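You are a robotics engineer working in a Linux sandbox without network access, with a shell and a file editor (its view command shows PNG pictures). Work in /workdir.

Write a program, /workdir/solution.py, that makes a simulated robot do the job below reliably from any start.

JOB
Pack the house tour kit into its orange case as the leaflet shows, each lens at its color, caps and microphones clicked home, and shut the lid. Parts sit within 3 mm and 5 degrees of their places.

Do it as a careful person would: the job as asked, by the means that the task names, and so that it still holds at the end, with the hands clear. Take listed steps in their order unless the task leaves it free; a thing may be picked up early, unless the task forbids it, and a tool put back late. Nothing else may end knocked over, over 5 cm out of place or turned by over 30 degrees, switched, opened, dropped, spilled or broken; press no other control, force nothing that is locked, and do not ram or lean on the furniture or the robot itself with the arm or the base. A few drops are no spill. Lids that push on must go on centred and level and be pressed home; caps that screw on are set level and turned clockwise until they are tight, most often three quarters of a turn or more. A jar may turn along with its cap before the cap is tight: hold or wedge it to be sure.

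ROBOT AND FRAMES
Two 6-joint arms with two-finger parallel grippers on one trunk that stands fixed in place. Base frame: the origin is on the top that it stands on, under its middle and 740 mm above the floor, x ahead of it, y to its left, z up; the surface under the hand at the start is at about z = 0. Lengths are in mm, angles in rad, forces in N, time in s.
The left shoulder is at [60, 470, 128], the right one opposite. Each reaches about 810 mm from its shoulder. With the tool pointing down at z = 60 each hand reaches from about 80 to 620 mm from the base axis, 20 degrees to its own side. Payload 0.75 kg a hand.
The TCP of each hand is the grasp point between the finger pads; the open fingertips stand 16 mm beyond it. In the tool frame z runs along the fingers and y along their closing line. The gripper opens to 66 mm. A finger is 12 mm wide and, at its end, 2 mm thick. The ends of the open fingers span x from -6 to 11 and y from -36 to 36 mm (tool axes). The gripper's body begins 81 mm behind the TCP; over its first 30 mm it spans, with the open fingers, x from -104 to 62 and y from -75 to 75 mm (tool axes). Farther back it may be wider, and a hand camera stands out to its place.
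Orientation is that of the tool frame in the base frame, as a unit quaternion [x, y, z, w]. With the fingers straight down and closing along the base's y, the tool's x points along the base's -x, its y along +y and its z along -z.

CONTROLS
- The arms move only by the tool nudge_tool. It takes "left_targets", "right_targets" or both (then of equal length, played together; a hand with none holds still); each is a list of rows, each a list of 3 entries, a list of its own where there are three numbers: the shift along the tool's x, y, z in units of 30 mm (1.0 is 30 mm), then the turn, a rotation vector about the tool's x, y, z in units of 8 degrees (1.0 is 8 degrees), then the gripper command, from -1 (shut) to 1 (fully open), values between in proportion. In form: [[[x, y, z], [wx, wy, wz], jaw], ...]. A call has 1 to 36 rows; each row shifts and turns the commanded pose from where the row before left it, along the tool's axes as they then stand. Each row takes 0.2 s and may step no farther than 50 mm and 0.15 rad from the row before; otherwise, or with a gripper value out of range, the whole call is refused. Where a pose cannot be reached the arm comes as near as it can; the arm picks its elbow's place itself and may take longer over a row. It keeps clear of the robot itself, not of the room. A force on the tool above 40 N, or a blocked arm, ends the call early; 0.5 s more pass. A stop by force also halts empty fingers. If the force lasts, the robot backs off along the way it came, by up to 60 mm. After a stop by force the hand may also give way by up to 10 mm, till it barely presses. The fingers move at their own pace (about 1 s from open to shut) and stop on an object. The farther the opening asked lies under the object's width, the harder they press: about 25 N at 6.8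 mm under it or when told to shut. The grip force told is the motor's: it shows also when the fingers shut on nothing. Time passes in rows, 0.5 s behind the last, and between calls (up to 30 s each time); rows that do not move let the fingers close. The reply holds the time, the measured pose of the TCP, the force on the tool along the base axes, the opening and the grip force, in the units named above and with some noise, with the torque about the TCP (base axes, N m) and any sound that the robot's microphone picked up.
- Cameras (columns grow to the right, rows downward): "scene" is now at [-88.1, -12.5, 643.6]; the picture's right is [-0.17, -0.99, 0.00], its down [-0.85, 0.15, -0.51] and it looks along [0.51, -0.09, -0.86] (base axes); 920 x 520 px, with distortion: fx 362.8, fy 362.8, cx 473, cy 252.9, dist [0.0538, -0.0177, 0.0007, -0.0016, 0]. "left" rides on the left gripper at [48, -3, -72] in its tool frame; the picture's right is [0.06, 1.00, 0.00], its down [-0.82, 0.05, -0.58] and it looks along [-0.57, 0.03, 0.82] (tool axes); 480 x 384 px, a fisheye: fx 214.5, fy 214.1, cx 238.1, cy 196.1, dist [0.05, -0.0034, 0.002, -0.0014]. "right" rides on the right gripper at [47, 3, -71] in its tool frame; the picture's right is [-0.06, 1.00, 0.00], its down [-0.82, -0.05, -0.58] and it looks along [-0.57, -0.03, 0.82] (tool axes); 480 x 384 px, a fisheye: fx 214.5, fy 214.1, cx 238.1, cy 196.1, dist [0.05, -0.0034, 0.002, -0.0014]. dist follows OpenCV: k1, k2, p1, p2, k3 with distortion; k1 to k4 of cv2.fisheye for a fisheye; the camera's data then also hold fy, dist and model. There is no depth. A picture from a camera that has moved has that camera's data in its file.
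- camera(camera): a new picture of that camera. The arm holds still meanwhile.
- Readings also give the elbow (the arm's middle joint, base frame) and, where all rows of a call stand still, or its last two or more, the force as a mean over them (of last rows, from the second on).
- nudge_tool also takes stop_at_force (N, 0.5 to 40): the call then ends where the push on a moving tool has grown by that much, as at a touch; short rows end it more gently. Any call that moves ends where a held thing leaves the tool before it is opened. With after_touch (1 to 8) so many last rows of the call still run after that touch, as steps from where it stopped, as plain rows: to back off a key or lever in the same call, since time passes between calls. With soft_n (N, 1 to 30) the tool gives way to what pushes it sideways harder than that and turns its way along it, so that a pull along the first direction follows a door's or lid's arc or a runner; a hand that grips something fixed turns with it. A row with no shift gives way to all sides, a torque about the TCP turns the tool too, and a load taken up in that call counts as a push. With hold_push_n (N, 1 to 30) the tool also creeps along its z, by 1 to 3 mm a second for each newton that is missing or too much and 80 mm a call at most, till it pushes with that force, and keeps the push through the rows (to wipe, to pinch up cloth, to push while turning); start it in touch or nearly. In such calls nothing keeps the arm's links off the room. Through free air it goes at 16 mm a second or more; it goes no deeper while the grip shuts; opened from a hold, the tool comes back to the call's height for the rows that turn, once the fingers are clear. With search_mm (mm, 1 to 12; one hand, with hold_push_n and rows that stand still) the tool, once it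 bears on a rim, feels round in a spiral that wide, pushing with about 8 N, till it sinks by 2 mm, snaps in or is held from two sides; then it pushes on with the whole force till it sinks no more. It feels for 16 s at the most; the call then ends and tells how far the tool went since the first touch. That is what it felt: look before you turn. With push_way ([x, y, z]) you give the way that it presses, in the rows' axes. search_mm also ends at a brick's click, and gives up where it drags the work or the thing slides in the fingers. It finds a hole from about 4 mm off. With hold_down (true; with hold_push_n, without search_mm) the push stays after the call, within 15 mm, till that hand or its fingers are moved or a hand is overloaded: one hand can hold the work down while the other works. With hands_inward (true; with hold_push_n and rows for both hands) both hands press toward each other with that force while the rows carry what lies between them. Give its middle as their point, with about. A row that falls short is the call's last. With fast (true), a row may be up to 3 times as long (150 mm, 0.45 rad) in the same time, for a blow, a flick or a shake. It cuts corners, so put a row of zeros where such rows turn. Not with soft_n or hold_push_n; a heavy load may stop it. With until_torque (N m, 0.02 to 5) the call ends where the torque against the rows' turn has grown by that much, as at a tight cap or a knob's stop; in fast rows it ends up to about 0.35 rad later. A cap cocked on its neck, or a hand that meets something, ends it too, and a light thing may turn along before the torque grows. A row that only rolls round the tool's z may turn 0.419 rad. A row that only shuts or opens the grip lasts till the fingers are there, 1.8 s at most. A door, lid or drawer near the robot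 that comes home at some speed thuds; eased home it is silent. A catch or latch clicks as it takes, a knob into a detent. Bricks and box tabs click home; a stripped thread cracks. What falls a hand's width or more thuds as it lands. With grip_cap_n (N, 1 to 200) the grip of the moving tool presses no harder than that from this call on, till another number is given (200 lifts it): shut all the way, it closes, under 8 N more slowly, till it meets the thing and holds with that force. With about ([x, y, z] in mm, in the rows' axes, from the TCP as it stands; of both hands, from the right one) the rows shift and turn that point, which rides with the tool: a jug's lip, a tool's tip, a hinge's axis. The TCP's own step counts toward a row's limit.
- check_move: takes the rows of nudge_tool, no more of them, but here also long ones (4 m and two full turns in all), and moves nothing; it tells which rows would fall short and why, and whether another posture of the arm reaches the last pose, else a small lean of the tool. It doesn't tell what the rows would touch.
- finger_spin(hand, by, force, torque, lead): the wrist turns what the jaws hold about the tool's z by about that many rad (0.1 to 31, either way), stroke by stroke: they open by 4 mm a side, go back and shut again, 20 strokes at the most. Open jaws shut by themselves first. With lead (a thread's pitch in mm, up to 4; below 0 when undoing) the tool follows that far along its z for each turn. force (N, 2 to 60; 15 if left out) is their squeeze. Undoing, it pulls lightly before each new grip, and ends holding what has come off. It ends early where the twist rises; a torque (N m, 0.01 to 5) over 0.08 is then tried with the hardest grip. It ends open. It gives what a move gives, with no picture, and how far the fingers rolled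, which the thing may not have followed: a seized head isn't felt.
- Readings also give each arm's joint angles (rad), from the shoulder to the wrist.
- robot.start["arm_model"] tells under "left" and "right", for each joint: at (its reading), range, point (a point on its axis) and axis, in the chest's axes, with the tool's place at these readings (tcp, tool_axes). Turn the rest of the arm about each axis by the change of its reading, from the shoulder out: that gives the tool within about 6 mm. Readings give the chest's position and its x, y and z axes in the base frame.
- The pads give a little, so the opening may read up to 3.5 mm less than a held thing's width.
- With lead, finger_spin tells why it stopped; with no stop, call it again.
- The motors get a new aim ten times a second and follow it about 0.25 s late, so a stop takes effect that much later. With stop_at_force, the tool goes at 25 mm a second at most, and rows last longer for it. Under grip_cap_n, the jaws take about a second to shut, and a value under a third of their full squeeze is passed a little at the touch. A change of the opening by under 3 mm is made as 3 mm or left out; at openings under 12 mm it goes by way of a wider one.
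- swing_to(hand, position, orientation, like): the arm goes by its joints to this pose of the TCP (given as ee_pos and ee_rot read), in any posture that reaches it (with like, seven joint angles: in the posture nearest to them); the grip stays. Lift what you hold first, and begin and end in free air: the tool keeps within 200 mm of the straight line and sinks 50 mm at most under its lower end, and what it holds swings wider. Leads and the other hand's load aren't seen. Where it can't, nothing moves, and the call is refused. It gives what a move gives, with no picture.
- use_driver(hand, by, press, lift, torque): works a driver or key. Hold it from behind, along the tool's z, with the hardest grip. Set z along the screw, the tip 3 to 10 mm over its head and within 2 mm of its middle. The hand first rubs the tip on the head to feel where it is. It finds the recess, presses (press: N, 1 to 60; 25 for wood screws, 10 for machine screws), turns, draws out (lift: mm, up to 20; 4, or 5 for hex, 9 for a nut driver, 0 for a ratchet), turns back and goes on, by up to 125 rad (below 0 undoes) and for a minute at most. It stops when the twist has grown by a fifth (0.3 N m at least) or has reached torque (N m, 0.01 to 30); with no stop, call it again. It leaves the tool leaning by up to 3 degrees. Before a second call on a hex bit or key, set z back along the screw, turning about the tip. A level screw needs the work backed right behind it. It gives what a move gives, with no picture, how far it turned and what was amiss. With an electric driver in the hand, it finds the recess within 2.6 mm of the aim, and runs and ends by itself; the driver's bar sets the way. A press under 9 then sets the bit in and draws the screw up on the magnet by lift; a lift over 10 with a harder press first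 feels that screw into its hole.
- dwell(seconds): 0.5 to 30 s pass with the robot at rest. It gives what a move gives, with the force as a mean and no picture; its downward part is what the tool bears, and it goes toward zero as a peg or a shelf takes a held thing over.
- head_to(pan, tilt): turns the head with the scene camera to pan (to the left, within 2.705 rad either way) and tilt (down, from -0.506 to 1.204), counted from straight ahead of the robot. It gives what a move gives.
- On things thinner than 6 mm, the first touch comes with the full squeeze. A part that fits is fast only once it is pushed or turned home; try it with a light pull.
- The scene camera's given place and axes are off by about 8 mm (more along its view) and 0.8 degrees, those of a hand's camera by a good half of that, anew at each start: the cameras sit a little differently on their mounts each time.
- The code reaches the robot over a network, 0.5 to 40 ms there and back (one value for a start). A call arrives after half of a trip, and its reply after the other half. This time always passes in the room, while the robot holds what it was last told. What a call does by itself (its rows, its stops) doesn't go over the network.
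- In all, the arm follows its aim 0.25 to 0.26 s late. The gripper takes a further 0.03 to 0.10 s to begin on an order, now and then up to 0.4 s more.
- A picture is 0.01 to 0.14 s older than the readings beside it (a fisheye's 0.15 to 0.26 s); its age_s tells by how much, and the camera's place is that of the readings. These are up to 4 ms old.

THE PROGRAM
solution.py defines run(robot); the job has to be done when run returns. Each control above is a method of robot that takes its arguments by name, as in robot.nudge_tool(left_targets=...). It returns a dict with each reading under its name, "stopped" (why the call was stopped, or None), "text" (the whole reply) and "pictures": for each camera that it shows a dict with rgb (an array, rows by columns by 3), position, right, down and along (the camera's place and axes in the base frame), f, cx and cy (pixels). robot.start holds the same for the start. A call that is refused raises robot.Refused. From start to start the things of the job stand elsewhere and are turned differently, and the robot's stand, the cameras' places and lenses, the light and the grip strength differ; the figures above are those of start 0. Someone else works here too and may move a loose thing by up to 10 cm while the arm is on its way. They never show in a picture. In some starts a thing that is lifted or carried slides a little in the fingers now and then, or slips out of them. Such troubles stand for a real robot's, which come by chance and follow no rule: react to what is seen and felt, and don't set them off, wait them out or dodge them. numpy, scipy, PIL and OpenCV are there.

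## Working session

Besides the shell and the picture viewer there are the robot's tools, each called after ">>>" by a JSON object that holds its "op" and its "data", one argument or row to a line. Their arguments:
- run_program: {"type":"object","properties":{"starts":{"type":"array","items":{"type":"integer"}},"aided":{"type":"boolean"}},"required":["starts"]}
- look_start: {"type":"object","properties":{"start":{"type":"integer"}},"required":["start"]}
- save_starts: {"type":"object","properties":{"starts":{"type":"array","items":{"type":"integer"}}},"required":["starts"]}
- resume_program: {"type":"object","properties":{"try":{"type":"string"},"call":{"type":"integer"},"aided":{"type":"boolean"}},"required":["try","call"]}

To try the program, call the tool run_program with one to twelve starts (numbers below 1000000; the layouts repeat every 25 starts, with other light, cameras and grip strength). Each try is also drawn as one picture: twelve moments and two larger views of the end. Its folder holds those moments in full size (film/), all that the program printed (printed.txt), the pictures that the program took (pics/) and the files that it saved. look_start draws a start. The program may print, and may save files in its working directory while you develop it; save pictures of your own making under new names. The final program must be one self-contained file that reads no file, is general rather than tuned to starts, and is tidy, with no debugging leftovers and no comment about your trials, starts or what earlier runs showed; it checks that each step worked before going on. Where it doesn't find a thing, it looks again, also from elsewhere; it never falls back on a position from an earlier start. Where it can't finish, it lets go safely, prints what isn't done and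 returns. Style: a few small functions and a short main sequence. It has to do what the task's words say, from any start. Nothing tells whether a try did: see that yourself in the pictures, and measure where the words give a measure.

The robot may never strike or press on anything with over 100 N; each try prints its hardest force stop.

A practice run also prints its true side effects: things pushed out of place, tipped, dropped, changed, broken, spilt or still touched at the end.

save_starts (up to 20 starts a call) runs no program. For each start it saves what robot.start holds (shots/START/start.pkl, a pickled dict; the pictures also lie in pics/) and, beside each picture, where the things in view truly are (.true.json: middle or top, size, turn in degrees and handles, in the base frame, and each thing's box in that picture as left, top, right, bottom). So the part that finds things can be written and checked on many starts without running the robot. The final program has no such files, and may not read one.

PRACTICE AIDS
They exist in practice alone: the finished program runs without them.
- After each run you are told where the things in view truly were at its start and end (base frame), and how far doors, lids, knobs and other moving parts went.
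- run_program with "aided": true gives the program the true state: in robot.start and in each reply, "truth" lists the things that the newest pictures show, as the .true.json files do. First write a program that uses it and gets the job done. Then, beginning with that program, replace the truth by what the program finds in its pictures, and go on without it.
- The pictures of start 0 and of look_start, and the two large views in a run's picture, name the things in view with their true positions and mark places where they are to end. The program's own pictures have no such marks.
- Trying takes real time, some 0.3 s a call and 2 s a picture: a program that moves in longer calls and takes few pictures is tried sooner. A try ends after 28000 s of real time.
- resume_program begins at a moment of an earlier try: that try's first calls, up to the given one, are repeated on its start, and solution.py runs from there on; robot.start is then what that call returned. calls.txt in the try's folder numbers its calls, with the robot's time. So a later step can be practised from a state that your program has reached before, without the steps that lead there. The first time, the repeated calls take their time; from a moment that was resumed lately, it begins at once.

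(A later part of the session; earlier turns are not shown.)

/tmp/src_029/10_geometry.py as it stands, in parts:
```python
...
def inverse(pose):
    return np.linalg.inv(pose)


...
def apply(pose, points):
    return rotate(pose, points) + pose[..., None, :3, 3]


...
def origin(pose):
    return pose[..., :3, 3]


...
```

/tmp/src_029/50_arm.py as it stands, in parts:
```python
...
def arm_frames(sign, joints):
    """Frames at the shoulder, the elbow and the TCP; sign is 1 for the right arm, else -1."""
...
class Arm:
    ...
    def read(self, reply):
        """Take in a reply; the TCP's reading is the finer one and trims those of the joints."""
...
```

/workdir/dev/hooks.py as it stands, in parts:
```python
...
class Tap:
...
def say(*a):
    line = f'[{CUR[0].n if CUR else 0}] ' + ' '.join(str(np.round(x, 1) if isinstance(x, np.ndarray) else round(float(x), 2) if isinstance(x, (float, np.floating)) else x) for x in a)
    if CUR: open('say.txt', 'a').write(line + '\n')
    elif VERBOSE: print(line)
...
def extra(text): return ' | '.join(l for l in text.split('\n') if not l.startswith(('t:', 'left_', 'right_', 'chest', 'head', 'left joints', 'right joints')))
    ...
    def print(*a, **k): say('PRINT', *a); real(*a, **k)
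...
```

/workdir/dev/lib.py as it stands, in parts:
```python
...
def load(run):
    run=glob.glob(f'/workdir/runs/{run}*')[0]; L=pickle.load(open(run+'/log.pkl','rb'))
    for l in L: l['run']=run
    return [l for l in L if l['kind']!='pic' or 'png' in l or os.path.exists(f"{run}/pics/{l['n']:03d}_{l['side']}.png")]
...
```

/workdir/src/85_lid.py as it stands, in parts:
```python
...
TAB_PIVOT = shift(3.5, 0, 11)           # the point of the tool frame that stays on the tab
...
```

>>> {"op": "run_program", "data": {
  "starts": [252,256,257,261,262,263,266,268,270,271,272,274],
  "aided": true
}}

```text
start 252: the program ran to its end; ended at 11 s after 4 calls; force stops 0; side effects: none; picture: runs/030_start252/film.png
truly, at the start (base frame, mm): orange kit case middle [284.0, 29.0, 18.0], turned -111.0 degrees; blue lens middle [148.0, 247.0, 17.0], turned 83.0 degrees; green lens middle [124.0, 320.0, 15.0], turned -80.0 degrees; red lens middle [230.0, 246.0, 21.0], turned -144.0 degrees; microphone charger middle [35.0, -102.0, 13.0], turned -2.0 degrees; camera battery middle [399.0, -184.0, 20.0], turned -149.0 degrees; camera battery middle [303.0, -188.0, 20.0], turned 71.0 degrees; video light middle [360.0, -361.0, 21.0], turned 22.0 degrees; tour camera middle [511.0, -314.0, 21.0], turned -95.0 degrees; folded tripod middle [430.0, 314.0, 14.0], turned -77.0 degrees; lens cap middle [348.0, 255.0, 6.0], turned -86.0 degrees; lens cap middle [338.0, 318.0, 6.0], turned 96.0 degrees; lens cap middle [408.0, 418.0, 6.0], turned -166.0 degrees; clip microphone middle [265.0, -246.0, 7.0], turned 136.0 degrees; clip microphone middle [173.0, -303.0, 7.0], turned -8.0 degrees; kit case lid middle [413.0, -21.0, 122.0], turned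 to 105.0 degrees (shut 0.0, open 105.0)
truly, at the end (base frame, mm): orange kit case middle [284.0, 29.0, 18.0], turned -111.0 degrees; blue lens middle [148.0, 247.0, 17.0], turned 83.0 degrees; green lens middle [124.0, 320.0, 15.0], turned -80.0 degrees; red lens middle [230.0, 246.0, 21.0], turned -144.0 degrees; microphone charger middle [35.0, -102.0, 13.0], turned -2.0 degrees; camera battery middle [399.0, -184.0, 20.0], turned -149.0 degrees; camera battery middle [303.0, -188.0, 20.0], turned 71.0 degrees; video light middle [360.0, -361.0, 21.0], turned 22.0 degrees; tour camera middle [511.0, -314.0, 21.0], turned -95.0 degrees; folded tripod middle [430.0, 314.0, 14.0], turned -77.0 degrees; lens cap middle [348.0, 255.0, 6.0], turned -86.0 degrees; lens cap middle [338.0, 318.0, 6.0], turned 96.0 degrees; lens cap middle [408.0, 418.0, 6.0], turned -166.0 degrees; clip microphone middle [265.0, -246.0, 7.0], turned 136.0 degrees; clip microphone middle [173.0, -303.0, 7.0], turned -8.0 degrees; kit case lid middle [413.0, -21.0, 122.0], turned to 105.0 degrees (shut 0.0, open 105.0)
truly, parts that move: kit case lid turns from 0 (shut) to 105 (open) degrees: 105 at the start, 105 to 105 on the way, 105 at the end
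Setback: the right arm was stopped: stopped in row 22 (right hand): the arm was blocked; the commanded pose is now the measured one.
n Body("lid", LID, lid_pose(self.case.pose, self.lid_angle))
                            ~~~~~~~~^^^^^^^^^^^^^^^^^^^^^^^^^^^^^^^^
  File "solution.py", line 284, in lid_pose
    return case_pose @ HINGE @ turn(X, -np.asarray(angle))
           ~~~~~~~~~~^~~~~~~
ValueError: matmul: Input operand 0 does not have enough dimensions (has 0, gufunc core with signature (n?,k),(k,m?)->(n?,m?) requires 1)

4 calls 11 s 19 real 1 cpu 97 MB

start 256: the program ran to its end; ended at 1028 s after 701 calls; force stops 0; side effects: none; picture: runs/030_start256/film.png
truly, at the start (base frame, mm): orange kit case middle [320.0, 40.0, 18.0], turned -90.0 degrees; blue lens middle [140.0, 321.0, 17.0], turned -12.0 degrees; green lens middle [222.0, 443.0, 15.0], turned 0.0 degrees; red lens middle [148.0, 131.0, 21.0], turned 111.0 degrees; microphone charger middle [195.0, -196.0, 13.0], turned -11.0 degrees; camera battery middle [549.0, -284.0, 20.0], turned -85.0 degrees; camera battery middle [462.0, -145.0, 20.0], turned -81.0 degrees; video light middle [376.0, -168.0, 21.0], turned -118.0 degrees; tour camera middle [425.0, -276.0, 21.0], turned 80.0 degrees; folded tripod middle [432.0, 306.0, 14.0], turned 87.0 degrees; lens cap middle [204.0, 267.0, 6.0], turned -92.0 degrees; lens cap middle [342.0, 266.0, 6.0], turned -164.0 degrees; lens cap middle [321.0, 368.0, 6.0], turned -78.0 degrees; clip microphone middle [279.0, -331.0, 7.0], turned -6.0 degrees; clip microphone middle [226.0, -391.0, 7.0], turned 179.0 degrees; kit case lid middle [459.0, 40.0, 122.0], turned to 105.0 degrees (shut 0.0, open 105.0)
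truly, at the end (base frame, mm): orange kit case middle [320.0, 40.0, 18.0], turned -90.0 degrees; blue lens middle [273.0, 145.0, 35.0], turned -43.0 degrees; microphone charger middle [273.0, -44.0, 33.0], turned 90.0 degrees; camera battery middle [325.0, 146.0, 31.0], turned 90.0 degrees; camera battery middle [324.0, 96.0, 31.0], turned -90.0 degrees; video light middle [329.0, 19.0, 31.0], turned -90.0 degrees; tour camera middle [368.0, -55.0, 31.0], turned -90.0 degrees; folded tripod middle [373.0, 100.0, 34.0], turned -90.0 degrees; lens cap middle [273.0, 90.0, 50.0], turned -92.0 degrees; lens cap middle [273.0, 35.0, 50.0], turned 166.0 degrees; lens cap middle [273.0, 145.0, 50.0], turned -123.0 degrees; clip microphone middle [273.0, -63.0, 46.0], turned -90.0 degrees; clip microphone middle [273.0, -25.0, 46.0], turned -90.0 degrees; leaflet middle [589.0, 362.0, 133.0], turned -82.0 degrees
truly, parts that move: kit case lid turns from 0 (shut) to 105 (open) degrees: 105 at the start, -0 to 105 on the way, -0 at the end
Setback: the right arm was stopped: stopped in row 6 (right hand): the held thing left the tool; the commanded pose is now the measured one.
701 calls 1028 s 1908 real 69 cpu 263 MB

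start 257: the program ran to its end; ended at 1173 s after 766 calls; force stops 0; side effects: none; picture: runs/030_start257/film.png
truly, at the start (base frame, mm): orange kit case middle [345.0, 24.0, 18.0], turned -89.0 degrees; blue lens middle [76.0, 257.0, 17.0], turned 142.0 degrees; green lens middle [158.0, 310.0, 15.0], turned -98.0 degrees; red lens middle [115.0, 121.0, 21.0], turned 171.0 degrees; microphone charger middle [338.0, -425.0, 13.0], turned -55.0 degrees; camera battery middle [487.0, -295.0, 20.0], turned -2.0 degrees; camera battery middle [212.0, -108.0, 20.0], turned -155.0 degrees; video light middle [249.0, -210.0, 21.0], turned -178.0 degrees; tour camera middle [325.0, -258.0, 21.0], turned -6.0 degrees; folded tripod middle [399.0, 384.0, 14.0], turned 85.0 degrees; lens cap middle [265.0, 220.0, 6.0], turned 173.0 degrees; lens cap middle [341.0, 288.0, 6.0], turned -72.0 degrees; lens cap middle [255.0, 389.0, 6.0], turned 15.0 degrees; clip microphone middle [132.0, -299.0, 7.0], turned -93.0 degrees; clip microphone middle [219.0, -400.0, 7.0], turned 100.0 degrees; leaflet middle [604.0, 307.0, 133.0], turned -90.0 degrees
truly, at the end (base frame, mm): orange kit case middle [346.0, 24.0, 18.0], turned -89.0 degrees; blue lens middle [297.0, 128.0, 35.0], turned 65.0 degrees; green lens middle [297.0, 73.0, 37.0], turned -128.0 degrees; red lens middle [298.0, 18.0, 31.0], turned 78.0 degrees; microphone charger middle [299.0, -61.0, 33.0], turned 91.0 degrees; camera battery middle [349.0, 130.0, 31.0], turned -89.0 degrees; camera battery middle [350.0, 80.0, 31.0], turned 91.0 degrees; video light middle [354.0, 2.0, 31.0], turned -89.0 degrees; tour camera middle [394.0, -70.0, 31.0], turned -89.0 degrees; folded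 tripod middle [397.0, 85.0, 34.0], turned -90.0 degrees; lens cap middle [298.0, 18.0, 50.0], turned 159.0 degrees; lens cap middle [297.0, 128.0, 50.0], turned -103.0 degrees; lens cap middle [297.0, 73.0, 50.0], turned -29.0 degrees; clip microphone middle [299.0, -42.0, 46.0], turned -89.0 degrees; clip microphone middle [299.0, -80.0, 46.0], turned 91.0 degrees; leaflet middle [604.0, 307.0, 133.0], turned -90.0 degrees
truly, parts that move: kit case lid turns from 0 (shut) to 105 (open) degrees: 105 at the start, -0 to 105 on the way, -0 at the end
Setback: the left arm was stopped: stopped in row 8 (left hand): the held thing left the tool; the commanded pose is now the measured one.
Setback: the right arm was stopped: stopped in row 6 (right hand): the held thing left the tool; the commanded pose is now the measured one.
766 calls 1173 s 2205 real 97 cpu 264 MB

start 261: the program ran to its end; ended at 1046 s after 679 calls; force stops 0; side effects: none; picture: runs/030_start261/film.png
truly, at the start (base frame, mm): orange kit case middle [352.0, 58.0, 18.0], turned -93.0 degrees; blue lens middle [140.0, 295.0, 17.0], turned -82.0 degrees; green lens middle [227.0, 388.0, 15.0], turned 31.0 degrees; red lens middle [117.0, 226.0, 21.0], turned 138.0 degrees; microphone charger middle [135.0, -49.0, 13.0], turned 40.0 degrees; camera battery middle [322.0, -355.0, 20.0], turned 63.0 degrees; camera battery middle [248.0, -173.0, 20.0], turned 176.0 degrees; video light middle [369.0, -171.0, 21.0], turned -44.0 degrees; tour camera middle [534.0, -232.0, 21.0], turned 52.0 degrees; folded tripod middle [403.0, 363.0, 14.0], turned 86.0 degrees; lens cap middle [198.0, 214.0, 6.0], turned -178.0 degrees; lens cap middle [236.0, 326.0, 6.0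], turned -77.0 degrees; lens cap middle [305.0, 458.0, 6.0], turned 177.0 degrees; clip microphone middle [148.0, -185.0, 7.0], turned 104.0 degrees; clip microphone middle [80.0, -302.0, 7.0], turned -51.0 degrees; leaflet middle [577.0, 376.0, 133.0], turned -91.0 degrees
truly, at the end (base frame, mm): orange kit case middle [351.0, 58.0, 18.0], turned -94.0 degrees; leaflet middle [577.0, 376.0, 133.0], turned -91.0 degrees
truly, parts that move: kit case lid turns from 0 (shut) to 105 (open) degrees: 105 at the start, -0 to 105 on the way, -0 at the end
679 calls 1046 s 2009 real 85 cpu 264 MB

start 262: the program ran to its end; ended at 1107 s after 728 calls; force stops 0; side effects: none; picture: runs/030_start262/film.png
truly, at the start (base frame, mm): orange kit case middle [288.0, -49.0, 18.0], turned -89.0 degrees; blue lens middle [21.0, 116.0, 17.0], turned 82.0 degrees; green lens middle [74.0, 243.0, 15.0], turned -20.0 degrees; red lens middle [123.0, 102.0, 21.0], turned -127.0 degrees; microphone charger middle [285.0, -345.0, 13.0], turned 91.0 degrees; camera battery middle [-15.0, -219.0, 20.0], turned 20.0 degrees; camera battery middle [565.0, -231.0, 20.0], turned 79.0 degrees; video light middle [64.0, -203.0, 21.0], turned -60.0 degrees; tour camera middle [90.0, -90.0, 21.0], turned -125.0 degrees; folded tripod middle [361.0, 356.0, 14.0], turned 112.0 degrees; lens cap middle [404.0, 180.0, 6.0], turned -73.0 degrees; lens cap middle [230.0, 245.0, 6.0], turned 11.0 degrees; lens cap middle [157.0, 211.0, 6.0], turned 41.0 degrees; clip microphone middle [186.0, -429.0, 7.0], turned -91.0 degrees; clip microphone middle [276.0, -458.0, 7.0], turned -165.0 degrees; kit case lid middle [426.0, -47.0, 122.0], turned to 105.0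 degrees (shut 0.0, open 105.0)
truly, at the end (base frame, mm): orange kit case middle [287.0, -50.0, 18.0], turned -89.0 degrees; blue lens middle [237.0, 54.0, 35.0], turned 128.0 degrees; microphone charger middle [241.0, -136.0, 33.0], turned 91.0 degrees; camera battery middle [288.0, 55.0, 31.0], turned -89.0 degrees; camera battery middle [290.0, 5.0, 31.0], turned -89.0 degrees; video light middle [295.0, -71.0, 31.0], turned -89.0 degrees; tour camera middle [337.0, -143.0, 31.0], turned -89.0 degrees; folded tripod middle [337.0, 12.0, 34.0], turned -89.0 degrees; lens cap middle [239.0, -56.0, 50.0], turned -147.0 degrees; lens cap middle [238.0, -1.0, 50.0], turned 42.0 degrees; lens cap middle [237.0, 54.0, 50.0], turned 27.0 degrees; leaflet middle [553.0, 260.0, 133.0], turned -89.0 degrees
truly, parts that move: kit case lid turns from 0 (shut) to 105 (open) degrees: 105 at the start, -0 to 105 on the way, -0 at the end
728 calls 1107 s 2034 real 80 cpu 264 MB

start 263: the program ran to its end; ended at 976 s after 657 calls; force stops 0; side effects: none; picture: runs/030_start263/film.png
truly, at the start (base frame, mm): orange kit case middle [245.0, -51.0, 18.0], turned -92.0 degrees; blue lens middle [137.0, 193.0, 17.0], turned -146.0 degrees; green lens middle [79.0, 308.0, 15.0], turned 2.0 degrees; red lens middle [147.0, 295.0, 21.0], turned 19.0 degrees; microphone charger middle [224.0, -510.0, 13.0], turned -23.0 degrees; camera battery middle [97.0, -147.0, 20.0], turned 121.0 degrees; camera battery middle [186.0, -274.0, 20.0], turned -116.0 degrees; video light middle [354.0, -333.0, 21.0], turned -38.0 degrees; tour camera middle [272.0, -291.0, 21.0], turned 131.0 degrees; folded tripod middle [327.0, 237.0, 14.0], turned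 94.0 degrees; lens cap middle [261.0, 189.0, 6.0], turned -46.0 degrees; lens cap middle [223.0, 279.0, 6.0], turned -30.0 degrees; lens cap middle [226.0, 348.0, 6.0], turned 90.0 degrees; clip microphone middle [-36.0, -253.0, 7.0], turned 174.0 degrees; clip microphone middle [183.0, -430.0, 7.0], turned -163.0 degrees; kit case lid middle [384.0, -56.0, 122.0], turned to 105.0 degrees (shut 0.0, open 105.0)
truly, at the end (base frame, mm): orange kit case middle [246.0, -51.0, 18.0], turned -92.0 degrees; blue lens middle [201.0, 54.0, 35.0], turned -148.0 degrees; camera battery middle [253.0, 54.0, 31.0], turned 88.0 degrees; camera battery middle [251.0, 4.0, 31.0], turned -92.0 degrees; video light middle [253.0, -73.0, 31.0], turned -92.0 degrees; tour camera middle [290.0, -147.0, 31.0], turned -92.0 degrees; folded tripod middle [300.0, 7.0, 34.0], turned -92.0 degrees; lens cap middle [198.0, -55.0, 50.0], turned 42.0 degrees; lens cap middle [200.0, 0.0, 50.0], turned 26.0 degrees; lens cap middle [201.0, 54.0, 50.0], turned 118.0 degrees; leaflet middle [471.0, 309.0, 133.0], turned -92.0 degrees
truly, parts that move: kit case lid turns from 0 (shut) to 105 (open) degrees: 105 at the start, -0 to 105 on the way, -0 at the end
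657 calls 976 s 1982 real 86 cpu 264 MB

start 266: the program ran to its end; ended at 1014 s after 659 calls; force stops 0; side effects: none; picture: runs/030_start266/film.png
truly, at the start (base frame, mm): orange kit case middle [305.0, -116.0, 18.0], turned -68.0 degrees; blue lens middle [20.0, 163.0, 17.0], turned -150.0 degrees; green lens middle [180.0, 220.0, 15.0], turned -142.0 degrees; red lens middle [176.0, 151.0, 21.0], turned -88.0 degrees; microphone charger middle [228.0, -550.0, 13.0], turned 56.0 degrees; camera battery middle [419.0, -414.0, 20.0], turned 15.0 degrees; camera battery middle [365.0, -312.0, 20.0], turned -128.0 degrees; video light middle [282.0, -339.0, 21.0], turned -155.0 degrees; tour camera middle [28.0, -105.0, 21.0], turned -101.0 degrees; folded tripod middle [364.0, 189.0, 14.0], turned 89.0 degrees; lens cap middle [254.0, 102.0, 6.0], turned 0.0 degrees; lens cap middle [302.0, 236.0, 6.0], turned -77.0 degrees; lens cap middle [174.0, 316.0, 6.0], turned -32.0 degrees; clip microphone middle [138.0, -364.0, 7.0], turned -153.0 degrees; clip microphone middle [193.0, -368.0, 7.0], turned -99.0 degrees; kit case lid middle [433.0, -63.0, 122.0], turned to 105.0 degrees (shut 0.0, open 105.0)
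truly, at the end (base frame, mm): orange kit case middle [305.0, -116.0, 18.0], turned -68.0 degrees; camera battery middle [288.0, -63.0, 31.0], turned 112.0 degrees; camera battery middle [269.0, -17.0, 31.0], turned -68.0 degrees; video light middle [321.0, -132.0, 31.0], turned -68.0 degrees; tour camera middle [385.0, -185.0, 31.0], turned -68.0 degrees; folded tripod middle [330.0, -40.0, 34.0], turned -68.0 degrees; lens cap middle [221.0, -36.0, 50.0], turned 67.0 degrees; lens cap middle [242.0, -88.0, 50.0], turned 20.0 degrees; lens cap middle [263.0, -139.0, 50.0], turned 94.0 degrees; clip microphone middle [286.0, -195.0, 46.0], turned 112.0 degrees; clip microphone middle [300.0, -230.0, 46.0], turned -68.0 degrees; leaflet middle [564.0, 330.0, 133.0], turned -90.0 degrees
truly, parts that move: kit case lid turns from 0 (shut) to 105 (open) degrees: 105 at the start, -0 to 105 on the way, -0 at the end
659 calls 1014 s 1893 real 87 cpu 264 MB

start 268: the program ran to its end; ended at 981 s after 655 calls; force stops 0; side effects: none; picture: runs/030_start268/film.png
truly, at the start (base frame, mm): orange kit case middle [351.0, -35.0, 18.0], turned -95.0 degrees; blue lens middle [190.0, 285.0, 17.0], turned 144.0 degrees; green lens middle [322.0, 384.0, 15.0], turned -74.0 degrees; red lens middle [138.0, 107.0, 21.0], turned -22.0 degrees; microphone charger middle [187.0, -60.0, 13.0], turned -46.0 degrees; camera battery middle [316.0, -223.0, 20.0], turned -32.0 degrees; camera battery middle [212.0, -202.0, 20.0], turned -1.0 degrees; video light middle [175.0, -373.0, 21.0], turned -150.0 degrees; tour camera middle [489.0, -313.0, 21.0], turned -113.0 degrees; folded tripod middle [463.0, 363.0, 14.0], turned -88.0 degrees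; lens cap middle [258.0, 181.0, 6.0], turned -102.0 degrees; lens cap middle [384.0, 157.0, 6.0], turned 48.0 degrees; lens cap middle [292.0, 308.0, 6.0], turned -67.0 degrees; clip microphone middle [282.0, -302.0, 7.0], turned -42.0 degrees; clip microphone middle [339.0, -296.0, 7.0], turned 162.0 degrees; leaflet middle [603.0, 374.0, 133.0], turned -89.0 degrees
truly, at the end (base frame, mm): orange kit case middle [350.0, -35.0, 18.0], turned -95.0 degrees; red lens middle [303.0, -36.0, 31.0], turned 81.0 degrees; microphone charger middle [296.0, -115.0, 33.0], turned 85.0 degrees; video light middle [357.0, -57.0, 31.0], turned -95.0 degrees; tour camera middle [390.0, -133.0, 31.0], turned -95.0 degrees; lens cap middle [303.0, -36.0, 50.0], turned 88.0 degrees; clip microphone middle [294.0, -134.0, 46.0], turned 85.0 degrees; leaflet middle [603.0, 374.0, 133.0], turned -89.0 degrees
truly, parts that move: kit case lid turns from 0 (shut) to 105 (open) degrees: 105 at the start, -0 to 105 on the way, -0 at the end
Setback: the left arm was stopped: stopped in row 8 (left hand): the held thing left the tool; the commanded pose is now the measured one.
Setback: the microphone is not where it was seen.
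655 calls 981 s 1928 real 79 cpu 265 MB

start 270: the program ran to its end; ended at 1251 s after 805 calls; force stops 0; side effects: none; picture: runs/030_start270/film.png
truly, at the start (base frame, mm): orange kit case middle [329.0, 35.0, 18.0], turned -92.0 degrees; blue lens middle [267.0, 339.0, 17.0], turned 11.0 degrees; green lens middle [168.0, 353.0, 15.0], turned 169.0 degrees; red lens middle [282.0, 226.0, 21.0], turned -58.0 degrees; microphone charger middle [148.0, -72.0, 13.0], turned 115.0 degrees; camera battery middle [289.0, -245.0, 20.0], turned 21.0 degrees; video light middle [362.0, -176.0, 21.0], turned -12.0 degrees; folded tripod middle [110.0, 54.0, 14.0], turned -98.0 degrees; lens cap middle [399.0, 234.0, 6.0], turned -138.0 degrees; lens cap middle [362.0, 303.0, 6.0], turned 92.0 degrees; lens cap middle [389.0, 467.0, 6.0], turned -20.0 degrees; clip microphone middle [118.0, -211.0, 7.0], turned 86.0 degrees; clip microphone middle [270.0, -406.0, 7.0], turned -142.0 degrees; kit case lid middle [468.0, 30.0, 122.0], turned to 105.0 degrees (shut 0.0, open 105.0); leaflet middle [584.0, 413.0, 133.0], turned -92.0 degrees
truly, at the end (base frame, mm): orange kit case middle [321.0, -114.0, 18.0], turned -103.0 degrees; green lens middle [285.0, -55.0, 37.0], turned 94.0 degrees; red lens middle [273.0, -109.0, 31.0], turned 79.0 degrees; microphone charger middle [256.0, -186.0, 33.0], turned -103.0 degrees; video light middle [323.0, -138.0, 31.0], turned -103.0 degrees; tour camera middle [346.0, -217.0, 31.0], turned -103.0 degrees; lens cap middle [273.0, -109.0, 50.0], turned -31.0 degrees; lens cap middle [285.0, -55.0, 50.0], turned -94.0 degrees; clip microphone middle [260.0, -167.0, 46.0], turned -103.0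 degrees; clip microphone middle [252.0, -204.0, 46.0], turned -103.0 degrees; leaflet middle [584.0, 413.0, 133.0], turned -92.0 degrees
truly, parts that move: kit case lid turns from 0 (shut) to 105 (open) degrees: 105 at the start, -0 to 105 on the way, -0 at the end
Setback: the left arm was stopped: stopped in row 7 (left hand): the held thing left the tool; the commanded pose is now the measured one.
805 calls 1251 s 2351 real 104 cpu 264 MB

start 271: the program ran to its end; ended at 1052 s after 677 calls; force stops 0; side effects: none; picture: runs/030_start271/film.png
truly, at the start (base frame, mm): orange kit case middle [243.0, -3.0, 18.0], turned -78.0 degrees; blue lens middle [195.0, 273.0, 17.0], turned -128.0 degrees; green lens middle [62.0, 311.0, 15.0], turned 10.0 degrees; red lens middle [172.0, 197.0, 21.0], turned 86.0 degrees; microphone charger middle [366.0, -264.0, 13.0], turned -99.0 degrees; camera battery middle [421.0, -322.0, 20.0], turned -67.0 degrees; camera battery middle [299.0, -190.0, 20.0], turned 144.0 degrees; video light middle [185.0, -222.0, 21.0], turned 100.0 degrees; tour camera middle [359.0, -451.0, 21.0], turned -136.0 degrees; folded tripod middle [383.0, 235.0, 14.0], turned -71.0 degrees; lens cap middle [298.0, 197.0, 6.0], turned 59.0 degrees; lens cap middle [302.0, 297.0, 6.0], turned 144.0 degrees; lens cap middle [293.0, 452.0, 6.0], turned 11.0 degrees; clip microphone middle [56.0, -242.0, 7.0], turned -65.0 degrees; clip microphone middle [298.0, -302.0, 7.0], turned -12.0 degrees; leaflet middle [536.0, 318.0, 133.0], turned -90.0 degrees
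truly, at the end (base frame, mm): orange kit case middle [334.0, 244.0, 18.0], turned -41.0 degrees; blue lens middle [223.0, 276.0, 35.0], turned 0.0 degrees; green lens middle [265.0, 241.0, 37.0], turned 62.0 degrees; red lens middle [307.0, 206.0, 31.0], turned -179.0 degrees; microphone charger middle [367.0, 153.0, 33.0], turned -41.0 degrees; camera battery middle [295.0, 284.0, 31.0], turned 138.0 degrees; camera battery middle [257.0, 316.0, 31.0], turned -41.0 degrees; video light middle [356.0, 237.0, 31.0], turned -41.0 degrees; tour camera middle [437.0, 219.0, 31.0], turned -41.0 degrees; folded tripod middle [322.0, 324.0, 34.0], turned -41.0 degrees; lens cap middle [307.0, 206.0, 50.0], turned -56.0 degrees; lens cap middle [223.0, 276.0, 50.0], turned -118.0 degrees; lens cap middle [265.0, 241.0, 50.0], turned 77.0 degrees; clip microphone middle [382.0, 141.0, 46.0], turned -41.0 degrees; clip microphone middle [353.0, 166.0, 46.0], turned -41.0 degrees; kit case lid middle [396.0, 315.0, 133.0], turned to 77.5 degrees (shut 0.0, open 105.0)
truly, parts that move: kit case lid turns from 0 (shut) to 105 (open) degrees: 105 at the start, -0 to 105 on the way, 77.5 at the end
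677 calls 1052 s 2172 real 140 cpu 264 MB

start 272: the program ran to its end; ended at 6992 s after 3740 calls; force stops 0; side effects: none; picture: runs/030_start272/film.png
truly, at the start (base frame, mm): orange kit case middle [235.0, -56.0, 18.0], turned 10.0 degrees; blue lens middle [134.0, 193.0, 17.0], turned 179.0 degrees; green lens middle [367.0, 374.0, 15.0], turned 118.0 degrees; red lens middle [200.0, 171.0, 21.0], turned -88.0 degrees; microphone charger middle [511.0, -190.0, 13.0], turned 143.0 degrees; camera battery middle [238.0, -499.0, 20.0], turned -132.0 degrees; camera battery middle [48.0, -294.0, 20.0], turned 110.0 degrees; video light middle [486.0, -402.0, 21.0], turned -57.0 degrees; tour camera middle [337.0, -248.0, 21.0], turned 75.0 degrees; folded tripod middle [361.0, 209.0, 14.0], turned 85.0 degrees; lens cap middle [206.0, 98.0, 6.0], turned -98.0 degrees; lens cap middle [302.0, 122.0, 6.0], turned -76.0 degrees; lens cap middle [227.0, 257.0, 6.0], turned -59.0 degrees; clip microphone middle [77.0, -232.0, 7.0], turned -62.0 degrees; clip microphone middle [106.0, -349.0, 7.0], turned -8.0 degrees; leaflet middle [546.0, 291.0, 133.0], turned -90.0 degrees
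truly, at the end (base frame, mm): orange kit case middle [269.0, -145.0, 18.0], turned 10.0 degrees; lens cap middle [310.0, 237.0, 6.0], turned -8.0 degrees; lens cap middle [371.0, 319.0, 6.0], turned -3.0 degrees; leaflet middle [546.0, 291.0, 133.0], turned -90.0 degrees; kit case lid middle [269.0, -147.0, 58.0], turned to -0.0 degrees (shut 0.0, open 105.0)
truly, parts that move: kit case lid turns from 0 (shut) to 105 (open) degrees: 105 at the start, -0 to 105 on the way, -0 at the end
Setback: the cap was only moved about.
Setback: the cap was only moved about.
Setback: the cap was only moved about.
Setback: the cap was only moved about.
Setback: the cap was only moved about.
Setback: the cap was only moved about.
Setback: the cap was only moved about.
Setback: the cap was only moved about.
Setback: the cap was only moved about.
Setback: the cap was only moved about.
Setback: the cap was only moved about.
Setback: the cap was only moved about.
Setback: the cap was only moved about.
Setback: the cap was only moved about.
FAILED cap the cap was only moved about
Setback: the cap was only moved about.
Setback: the cap was only moved about.
Setback: the cap was only moved about.
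Setback: the cap was only moved about.
Setback: the cap was only moved about.
Setback: the cap was only moved about.
Setback: the cap was only moved about.
Setback: the cap was only moved about.
Setback: the cap was only moved about.
Setback: the cap was only moved about.
Setback: the cap was only moved about.
Setback: the cap was only moved about.
Setback: the cap was only moved about.
Setback: the cap was only moved about.
FAILED cap the cap was only moved about
3740 calls 6992 s 11456 real 2130 cpu 423 MB

start 274: the program ran to its end; ended at 1315 s after 871 calls; force stops 0; side effects: none; picture: runs/030_start274/film.png
truly, at the start (base frame, mm): orange kit case middle [306.0, -9.0, 18.0], turned -6.0 degrees; blue lens middle [237.0, 144.0, 17.0], turned -152.0 degrees; green lens middle [201.0, 345.0, 15.0], turned -103.0 degrees; red lens middle [120.0, 157.0, 21.0], turned 167.0 degrees; microphone charger middle [406.0, -440.0, 13.0], turned -33.0 degrees; camera battery middle [105.0, -301.0, 20.0], turned 49.0 degrees; camera battery middle [561.0, -115.0, 20.0], turned -45.0 degrees; video light middle [429.0, -348.0, 21.0], turned -126.0 degrees; tour camera middle [395.0, -220.0, 21.0], turned -72.0 degrees; folded tripod middle [431.0, 315.0, 14.0], turned 104.0 degrees; lens cap middle [334.0, 152.0, 6.0], turned -90.0 degrees; lens cap middle [295.0, 296.0, 6.0], turned -78.0 degrees; lens cap middle [413.0, 428.0, 6.0], turned 114.0 degrees; clip microphone middle [240.0, -190.0, 7.0], turned 88.0 degrees; clip microphone middle [282.0, -353.0, 7.0], turned 151.0 degrees; kit case lid middle [320.0, 129.0, 122.0], turned to 105.0 degrees (shut 0.0, open 105.0)
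truly, at the end (base frame, mm): orange kit case middle [296.0, -82.0, 18.0], turned -20.0 degrees; blue lens middle [181.0, -90.0, 35.0], turned -81.0 degrees; green lens middle [233.0, -109.0, 37.0], turned -19.0 degrees; red lens middle [285.0, -129.0, 31.0], turned 103.0 degrees; microphone charger middle [360.0, -156.0, 33.0], turned -20.0 degrees; camera battery middle [247.0, -59.0, 31.0], turned -20.0 degrees; video light middle [320.0, -82.0, 31.0], turned -20.0 degrees; tour camera middle [402.0, -69.0, 31.0], turned -20.0 degrees; folded tripod middle [258.0, -12.0, 34.0], turned -20.0 degrees; lens cap middle [285.0, -129.0, 50.0], turned -64.0 degrees; lens cap middle [181.0, -90.0, 50.0], turned -38.0 degrees; lens cap middle [233.0, -109.0, 50.0], turned 108.0 degrees; clip microphone middle [378.0, -162.0, 46.0], turned 160.0 degrees; leaflet middle [585.0, 349.0, 133.0], turned -94.0 degrees
truly, parts that move: kit case lid turns from 0 (shut) to 105 (open) degrees: 105 at the start, -0 to 105 on the way, -0 at the end
Setback: the camera does not go in.
871 calls 1315 s 2522 real 134 cpu 264 MB
```

```bash
cd /workdir; cat /tmp/bash_jobs.1000/c2e11716502b/stdout /tmp/bash_jobs.1000/fee8c1e42922/stdout; tail -32 runs/030_start271/say.txt | cut -c1-160 | sed 's/  */ /g'; tail -14 runs/030_start271/calls.txt | cut -c1-200; cat runs/030_start252/calls.txt | cut -c1-200
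```

```text
0bat 1.02  | 1blu 0.49 BAD193 | 2blu 0.52  | 3red 0.56  | 4mic 0.38 BAD109 | 5mic 0.60 BAD136 | 6mic 0.63  | 7cam 0.85  | 8bat 1.12  | 9cap 0.40 BAD143 | 10mic 0.64  | 11cam 0.69  | 12cam 0.60 BAD10 | 13cam 1.01  | 14cam 0.57  | 15bat 1.16  | 16cap 0.50  | 17cap 0.91 NEG | 18cap 0.44  | 19lig 1.19  | 20mic 0.56  | 21mic 0.38 NEG | 22bat 0.86  | 23bat 0.89  | 24red 0.50  | 25mic 0.38 BAD121 | 26mic 0.56  | 27mic 0.30 NEG | 28mic 0.53 NEG | 29lig 0.70  | 30bat 0.85  | 31gre 0.98  | 32gre 0.71  | 33red 1.00  | 34red 0.91  | 35cap 0.75 BAD101 | 36cha 0.95  | 37lig 0.93  | 38bat 1.49  | 39blu 0.66  | 40cap 0.82  | 41cap 0.54 BAD91 | 42cha 0.68  | 43cam 0.71  | 44bat 0.93  | 45blu 0.60  | 46blu 0.37  | 47blu 0.67 BAD11 | 48blu 0.66 BAD10 | 49gre 0.32 NEG | 50gre 0.29 NEG | 51gre 0.34 NEG | 52gre 0.41 NEG | 53blu 1.36  | 54cap 0.82  | 55cap 0.50 BAD181 | 56cam 0.74  | 57lig 0.87  | 58bat 0.85  | 59bat 0.49  | 60gre 0.65  | 61cap 0.55  | 62cap 0.44 NEG | 63bat 0.96  | 64gre 0.86  | 65red 0.32  | 66red 0.39 BAD141 | 67red 0.39  | 68red 0.29 BAD14 | 69bat 1.13  | 70mic 0.62 
49 ok 32.876616212683665
0bat 1.02  | 1blu 0.46 BAD11 | 2blu 0.54  | 3red 0.41  | 4mic 0.38  | 5mic 0.50 BAD157 | 6mic 0.63  | 7cam 0.85  | 8bat 1.12  | 9cap 0.30  | 10mic 0.65  | 11cam 0.65  | 12cam 0.54 BAD8 | 13cam 0.98  | 14cam 0.73  | 15bat 1.16  | 16cap 0.50  | 17cap 0.73 NEG | 18cap 0.50  | 19lig 1.19  | 20mic 0.75  | 21mic 0.22 NEG | 22bat 1.01  | 23bat 0.89  | 24red 0.54  | 25mic 0.37 BAD114 | 26mic 0.56  | 27mic 0.29 NEG | 28mic 0.22 NEG | 29lig 0.70  | 30bat 0.85  | 31gre 0.97  | 32gre 0.70  | 33red 1.26  | 34red 1.16  | 35cap 0.60  | 36cha 0.95  | 37lig 0.93  | 38bat 1.49  | 39blu 0.70  | 40cap 0.82  | 41cap 0.35  | 42cha 0.70  | 43cam 0.71  | 44bat 0.93  | 45blu 0.59  | 46blu 0.40  |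 47blu 0.67 BAD11 | 48blu 0.37 BAD9 | 49gre 0.44 NEG | 50gre 0.35 NEG | 51gre 0.27 NEG | 52gre 0.55 NEG | 53blu 1.26  | 54cap 0.84  | 55cap 0.31  | 56cam 0.72  | 57lig 0.87  | 58bat 0.85  | 59bat 0.49  | 60gre 0.63  | 61cap 0.54  | 62cap 0.21 NEG | 63bat 0.96  | 64gre 0.86  | 65red 0.39  | 66red 0.31  | 67red 0.44 BAD14 | 68red 0.34  | 69bat 1.13  | 70mic 0.79 
55 ok 39.42401470600719
[638] slide [ 5.2 0.3 -0.1] 27.9 [-6.3 -3. 3.9]
[639] slide [ 5.1 0. -0.1] 27.8 [-3.8 -1.3 -1.4]
[640] slide [ 5.2 0. -0.1] 27.8 [-1. 3.3 0.4]
[644] case 0 0.24 [ 0.4 0.1 -0.7]
[644] case 9 0.25 [0.7 1.3 0.1]
[644] case 36 0.25 [-0.2 -5.1 0.2]
[644] case 36 0.71 [6.5 3.7 0.8]
[644] slid [ 7.7 10.3 0.5 0. -0.1 -24.1]
[644] lowest 3 6.85 left
[648] lid 0.8 [0.3 0.5 4. ]
[649] home [-0.5 -1.9 -0.4]
[650] home [ 0.4 -0.7 0.1]
[651] sink 4.0 [-0.2 0.1 -5.2] 0.3 
[652] sink 8.0 [-0.5 0.1 -8.9] 0.4 
[653] sink 9.2 [ -0.4 -0.1 -10.3] -1.4 
[656] lid [ 1.1 -0.4 -0. ] 59.8
[657] lid [3.9 1.7 6. ] 59.9
[658] lid [-1. -0.9 -3.5] 59.8
[659] sink 2.5 [-0.3 -0.1 -2.1] -0.2 
[660] HEARD heard: click
[660] sink 5.0 [-0.4 -0.5 -4.7] -0.6 heard: click
[660] lid end [ 0.5 -101.6 58.1] 59.8
[667] home [ 2.6 -1.9 -1. ]
[668] home [ 0.1 -0.8 -0.8]
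[669] sink 3.5 [ 0.1 -0.2 -3.3] 1.0 
[670] sink 7.0 [ 0.1 -0.4 -6.9] 0.3 
[671] sink 10.5 [ 0.3 -0.2 -11.2] 0.8 
[672] sink 14.0 [ 0.4 0.4 -13.4] 1.5 
[673] sink 17.5 [ 0.2 0.4 -18. ] 0.1 
[674] sink 21.0 [ 0.2 -0.4 -21.2] 0.6 
[675] sink 23.0 [ 0.2 -0.1 -23.1] 1.0 
[675] PRESSED -9.87 6
664 1028.8 s nudge_tool
665 1034.1 s nudge_tool
666 1035.2 s nudge_tool
667 1037.1 s nudge_tool
668 1039.7 s nudge_tool
669 1040.4 s nudge_tool
670 1041.1 s nudge_tool
671 1041.8 s nudge_tool
672 1042.6 s nudge_tool
673 1043.3 s nudge_tool
674 1044.0 s nudge_tool
675 1044.8 s nudge_tool
676 1046.9 s nudge_tool
677 1052.4 s nudge_tool
1 2.6 s nudge_tool
2 3.3 s swing_to
3 8.8 s nudge_tool
4 10.7 s nudge_tool
```

View /workdir/runs/030_start271/film.png

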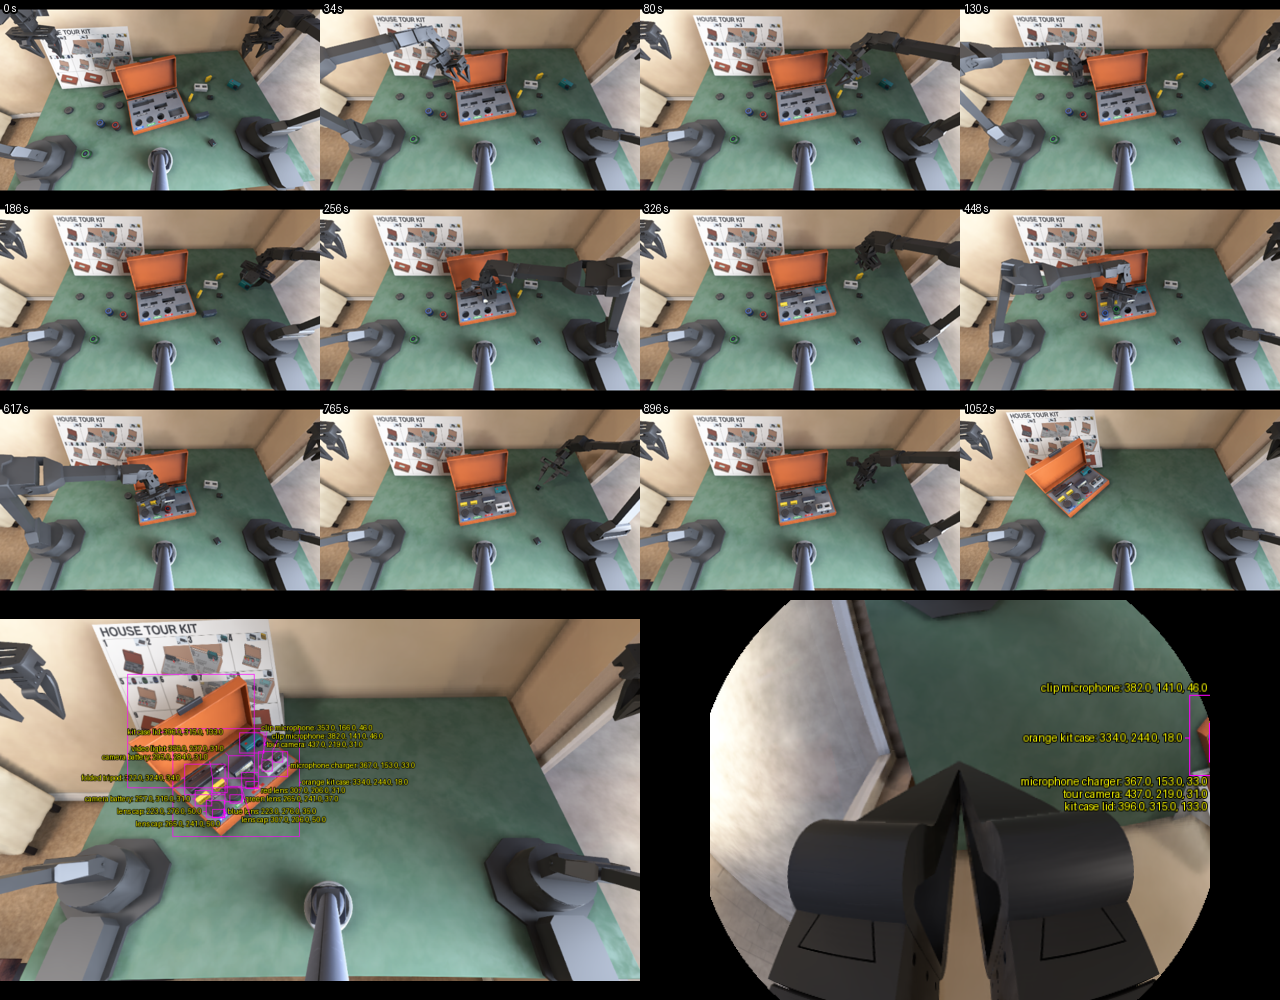

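```bash
cd /workdir && grep -n "MOVE\|SLIDE\|slid" runs/030_start272/say.txt | head -32 | cut -c1-130 | sed 's/  */ /g'; ls runs/030_start252/film
```

```text
19:[41] MOVE tripod left 27.6 packs 15 105.6
50:[76] MOVE camera right 58.0 packs 0 164.0
84:[113] MOVE light right 22.0 packs 0 211.2
118:[150] MOVE battery right 34.0 packs 30 256.0
151:[186] MOVE battery right 13.0 packs 15 300.7
185:[224] MOVE blue lens left 34.0 packs 30 354.4
218:[260] MOVE green lens left 34.0 packs 15 406.6
247:[292] MOVE red lens left 34.0 packs 15 449.9
284:[333] MOVE cap left 38.8 packs 30 510.0
312:[363] SLIDE [ 25. -100. 0. 0. 0. -0.] right 22.0
324:[378] slide [-5.5 7.8 0.7] 21.1 [ 3.4 12.7 -4.7]
325:[379] slide [-9.8 8.1 3.3] 21.1 [ 0.9 14. -1.5]
326:[380] slide [-13. 9.2 3.2] 21.1 [-1.9 12.9 1.4]
327:[381] slide [-13.9 8.4 2.5] 21.1 [-3. 13. -0.3]
328:[382] slide [-14.8 7.4 2.2] 21.5 [-3.4 12.8 -0.5]
329:[383] slide [-13.9 6.8 0.3] 21.5 [-5.9 11.4 1.3]
330:[384] slide [-12.3 6.3 0. ] 21.5 [-7.5 10.4 -4.6]
331:[385] slide [-9. 3.8 0.3] 21.5 [-5.4 11.8 1.3]
332:[386] slide [-7.5 5.1 0.1] 21.5 [-7.9 10.5 3. ]
333:[387] slide [-7.1 4.5 0. ] 21.5 [-10. 9.6 3.6]
334:[388] slide [-6.9 4.4 -0.1] 21.5 [-12.1 10.1 4.8]
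338:[392] slid [-8. 5.2 0.4 -0.2 -0.3 -0.5]
339:[392] MOVE cap left 12.0 FETCH 10 636.4
354:[414] MOVE cap left 12.0 FETCH 0 683.5
370:[436] MOVE cap left 12.0 FETCH 0 722.2
387:[459] MOVE cap left 12.0 FETCH 0 759.4
402:[480] MOVE cap left 12.0 FETCH 0 795.5
420:[505] MOVE cap left 12.0 FETCH 0 841.7
436:[527] MOVE cap left 12.0 FETCH 0 881.3
451:[548] MOVE cap left 12.0 FETCH 0 918.1
467:[570] MOVE cap left 12.0 FETCH 0 955.7
483:[592] MOVE cap left 12.0 FETCH 0 993.4
00_0s.png
01_0s.png
02_0s.png
03_9s.png
04_9s.png
05_9s.png
06_9s.png
07_9s.png
08_9s.png
09_11s.png
10_11s.png
11_11s.png
```

```bash
cd /workdir && cat > dev/lidend2.py <<'E'
exec(open('/workdir/dev/all.py').read())
import re
d=glob.glob('/workdir/runs/'+sys.argv[1]+'*')[0]; L=pickle.load(open(d+'/log.pkl','rb'))
s=open(d+'/say.txt').read(); n=int(re.findall(r'\[(\d+)\] lid end',s)[-1]); side=re.findall(r'lowest \d+ \S+ (\w+)',s)[-1]
C=[e for e in L if e['kind']=='pic'][-1]['state']['case']; off=[e for e in L if e['kind']=='aim' and e['side']==side][-1]['off']
for e in L:
    if e['kind']=='call' and n-1<=e['n']<=n+int(sys.argv[2]) and side+'_joint angles' in e['reply']:
        r=e['reply']; T=arm_frames(1 if side=='right' else -1,np.delete(r[side+'_joint angles'],2)+off)[2]; P=inverse(C)@T@TAB_PIVOT
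        tr=[(t['name'][:8],apply(inverse(C),np.array([t['centre']],float))[0].round(),t.get('yaw'),t.get('tilt')) for t in r.get('truth') or [] if 'case' in t['name']]
        print(e['n'],e['args'],origin(P).round(1),P[:3,2].round(2),P[:3,1].round(2),r[side+'_grip_width'],r[side+'_grip_force'],(inverse(C)[:3,:3]@np.array(r[side+'_wrist_force'])).round(),tr,extra(r['text'])[:80])
E
export OMP_NUM_THREADS=1; python3 dev/lidend2.py 030_start271 6;  python3 dev/lidend2.py 029_start248 3; grep -B14 -A2 "\[638\]" runs/030_start271/say.txt | cut -c1-120 | sed 's/  */ /g'
```

```text
659 {'left_targets': 1} [   0.3 -101.6   60.6] [-0.  0. -1.] [ 1. -0. -0.] 59.8 20.6 [4. 0. 1.] [('orange k', array([-1., -5., 17.]), -58.0, 0), ('kit case', array([-1., -6., 59.]), None, None)] 
660 {'left_targets': 1} [   0.6 -101.7   58.3] [ 0.  0. -1.] [ 1. -0.  0.] 59.8 21.1 [ 6. -2.  0.] [('orange k', array([-1., -5., 17.]), -58.0, 0), ('kit case', array([-1., -6., 58.]), None, None)] heard: click
661 {'left_targets': 1} [  -2.5 -101.9   55.5] [-0.01  0.   -1.  ] [ 1.    0.01 -0.01] 66.0 0.1 [2. 0. 1.] [('orange k', array([-1., -5., 17.]), -58.0, 0), ('kit case', array([-1., -6., 57.]), None, None)] 
662 {'left_targets': 6} [  -2.4 -108.8   52.4] [-0.02  0.01 -1.  ] [ 1.    0.03 -0.02] 66.0 0.1 [-3.  2. -0.] [('orange k', array([-1., -5., 17.]), -58.0, 0), ('kit case', array([-1., -6., 57.]), None, None)] 
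663 {'left_targets': 7} [  -2.6 -106.    79.7] [-0.02  0.01 -1.  ] [ 1.    0.04 -0.02] 66.0 0.0 [ 3.  0. -4.] [('orange k', array([-1., -5., 17.]), -58.0, 0), ('kit case', array([-1., -2., 69.]), None, None)] 
664 {'left_targets': 26} [-394.7  218.9  299.4] [ 0.03  0.05 -1.  ] [-0.89  0.46 -0.01] 66.0 0.1 [1. 2. 1.] [('orange k', array([-157.,  138.,   18.]), -41.0, 0), ('kit case', array([-182.,  229.,  133.]), None, None)] 
665 {'right_targets': 24} [-394.9  218.5  298.2] [ 0.03  0.05 -1.  ] [-0.89  0.46 -0.01] 66.0 0.2 [0. 1. 1.] [('orange k', array([-157.,  138.,   18.]), -41.0, 0), ('kit case', array([-182.,  229.,  133.]), None, None)] 
666 {'right_targets': 1} [-395.   218.3  298.4] [ 0.03  0.05 -1.  ] [-0.89  0.46 -0.01] 66.0 0.0 [1. 1. 1.] [('orange k', array([-157.,  138.,   18.]), -41.0, 0), ('kit case', array([-182.,  229.,  133.]), None, None)] 
1104 {'right_targets': 1} [  1.1 -96.4  61.5] [-0.    0.01 -1.  ] [ 1.  0. -0.] 59.8 31.1 [-8.  3. -0.] [('orange k', array([ 5.,  3., 17.]), -95.0, 0), ('kit case', array([ 5.,  1., 59.]), None, None)] 
1105 {'right_targets': 1} [  0.7 -97.3  58.5] [-0.    0.01 -1.  ] [ 1.    0.01 -0.  ] 59.8 31.0 [-8.  3.  0.] [('orange k', array([ 5.,  3., 17.]), -95.0, 0), ('kit case', array([ 5.,  1., 58.]), None, None)] heard: click
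1106 {'right_targets': 1} [   2.9 -100.9   55.9] [ 0.01 -0.   -1.  ] [ 1.   -0.    0.01] 66.0 0.1 [2. 1. 1.] [('orange k', array([ 5.,  3., 17.]), -95.0, 0), ('kit case', array([ 5.,  1., 57.]), None, None)] 
1107 {'right_targets': 7} [   4.  -101.8   84.3] [ 0.01 -0.01 -1.  ] [ 1.   -0.01  0.01] 66.0 0.1 [-4.  2. -4.] [('orange k', array([ 5.,  2., 17.]), -95.0, 0), ('kit case', array([ 5.,  4., 69.]), None, None)] 
1108 {'right_targets': 30} [479.3 -16.4 295.5] [-0.    0.06 -1.  ] [-1.  0.  0.] 66.0 0.1 [0. 2. 1.] [('orange k', array([17.,  5., 17.]), -92.0, 0)] heard: click
[622] home [ 0.4 0.2 -0.8]
[623] sink 4.0 [-0. -0.1 -4. ] -1.8 
[624] sink 8.0 [ 0. 0. -7.8] -0.7 
[625] sink 12.0 [ -0.1 -0.4 -12.3] -1.0 
[626] sink 16.0 [ -0.2 0.1 -15.9] -0.1 
[627] sink 17.3 [ 0. -0.3 -16.7] -0.5 
[630] slide [-6.1 -3.2 -0.3] 21.5 [ -7.2 -13.6 6.2]
[631] slide [-8.6 -2.7 -0.4] 22.7 [-10.9 -15.9 8.6]
[632] slide [-7.4 0.7 -0.6] 23.4 [-12.2 -16.7 7.6]
[633] slide [-7.1 2. -0.5] 24.4 [-13.3 -15.7 7.8]
[634] slide [-1. 3.8 -0. ] 24.8 [-9.4 -9.9 3.9]
[635] slide [-3.8 1. -0.3] 25.8 [-11.8 -13.5 5.1]
[636] slide [3.2 1.7 0.3] 25.9 [-7. -2.4 5.5]
[637] slide [ 0.2 -1. -0.1] 27.1 [-11. -12.3 4.1]
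[638] slide [ 5.2 0.3 -0.1] 27.9 [-6.3 -3. 3.9]
[639] slide [ 5.1 0. -0.1] 27.8 [-3.8 -1.3 -1.4]
[640] slide [ 5.2 0. -0.1] 27.8 [-1. 3.3 0.4]
```

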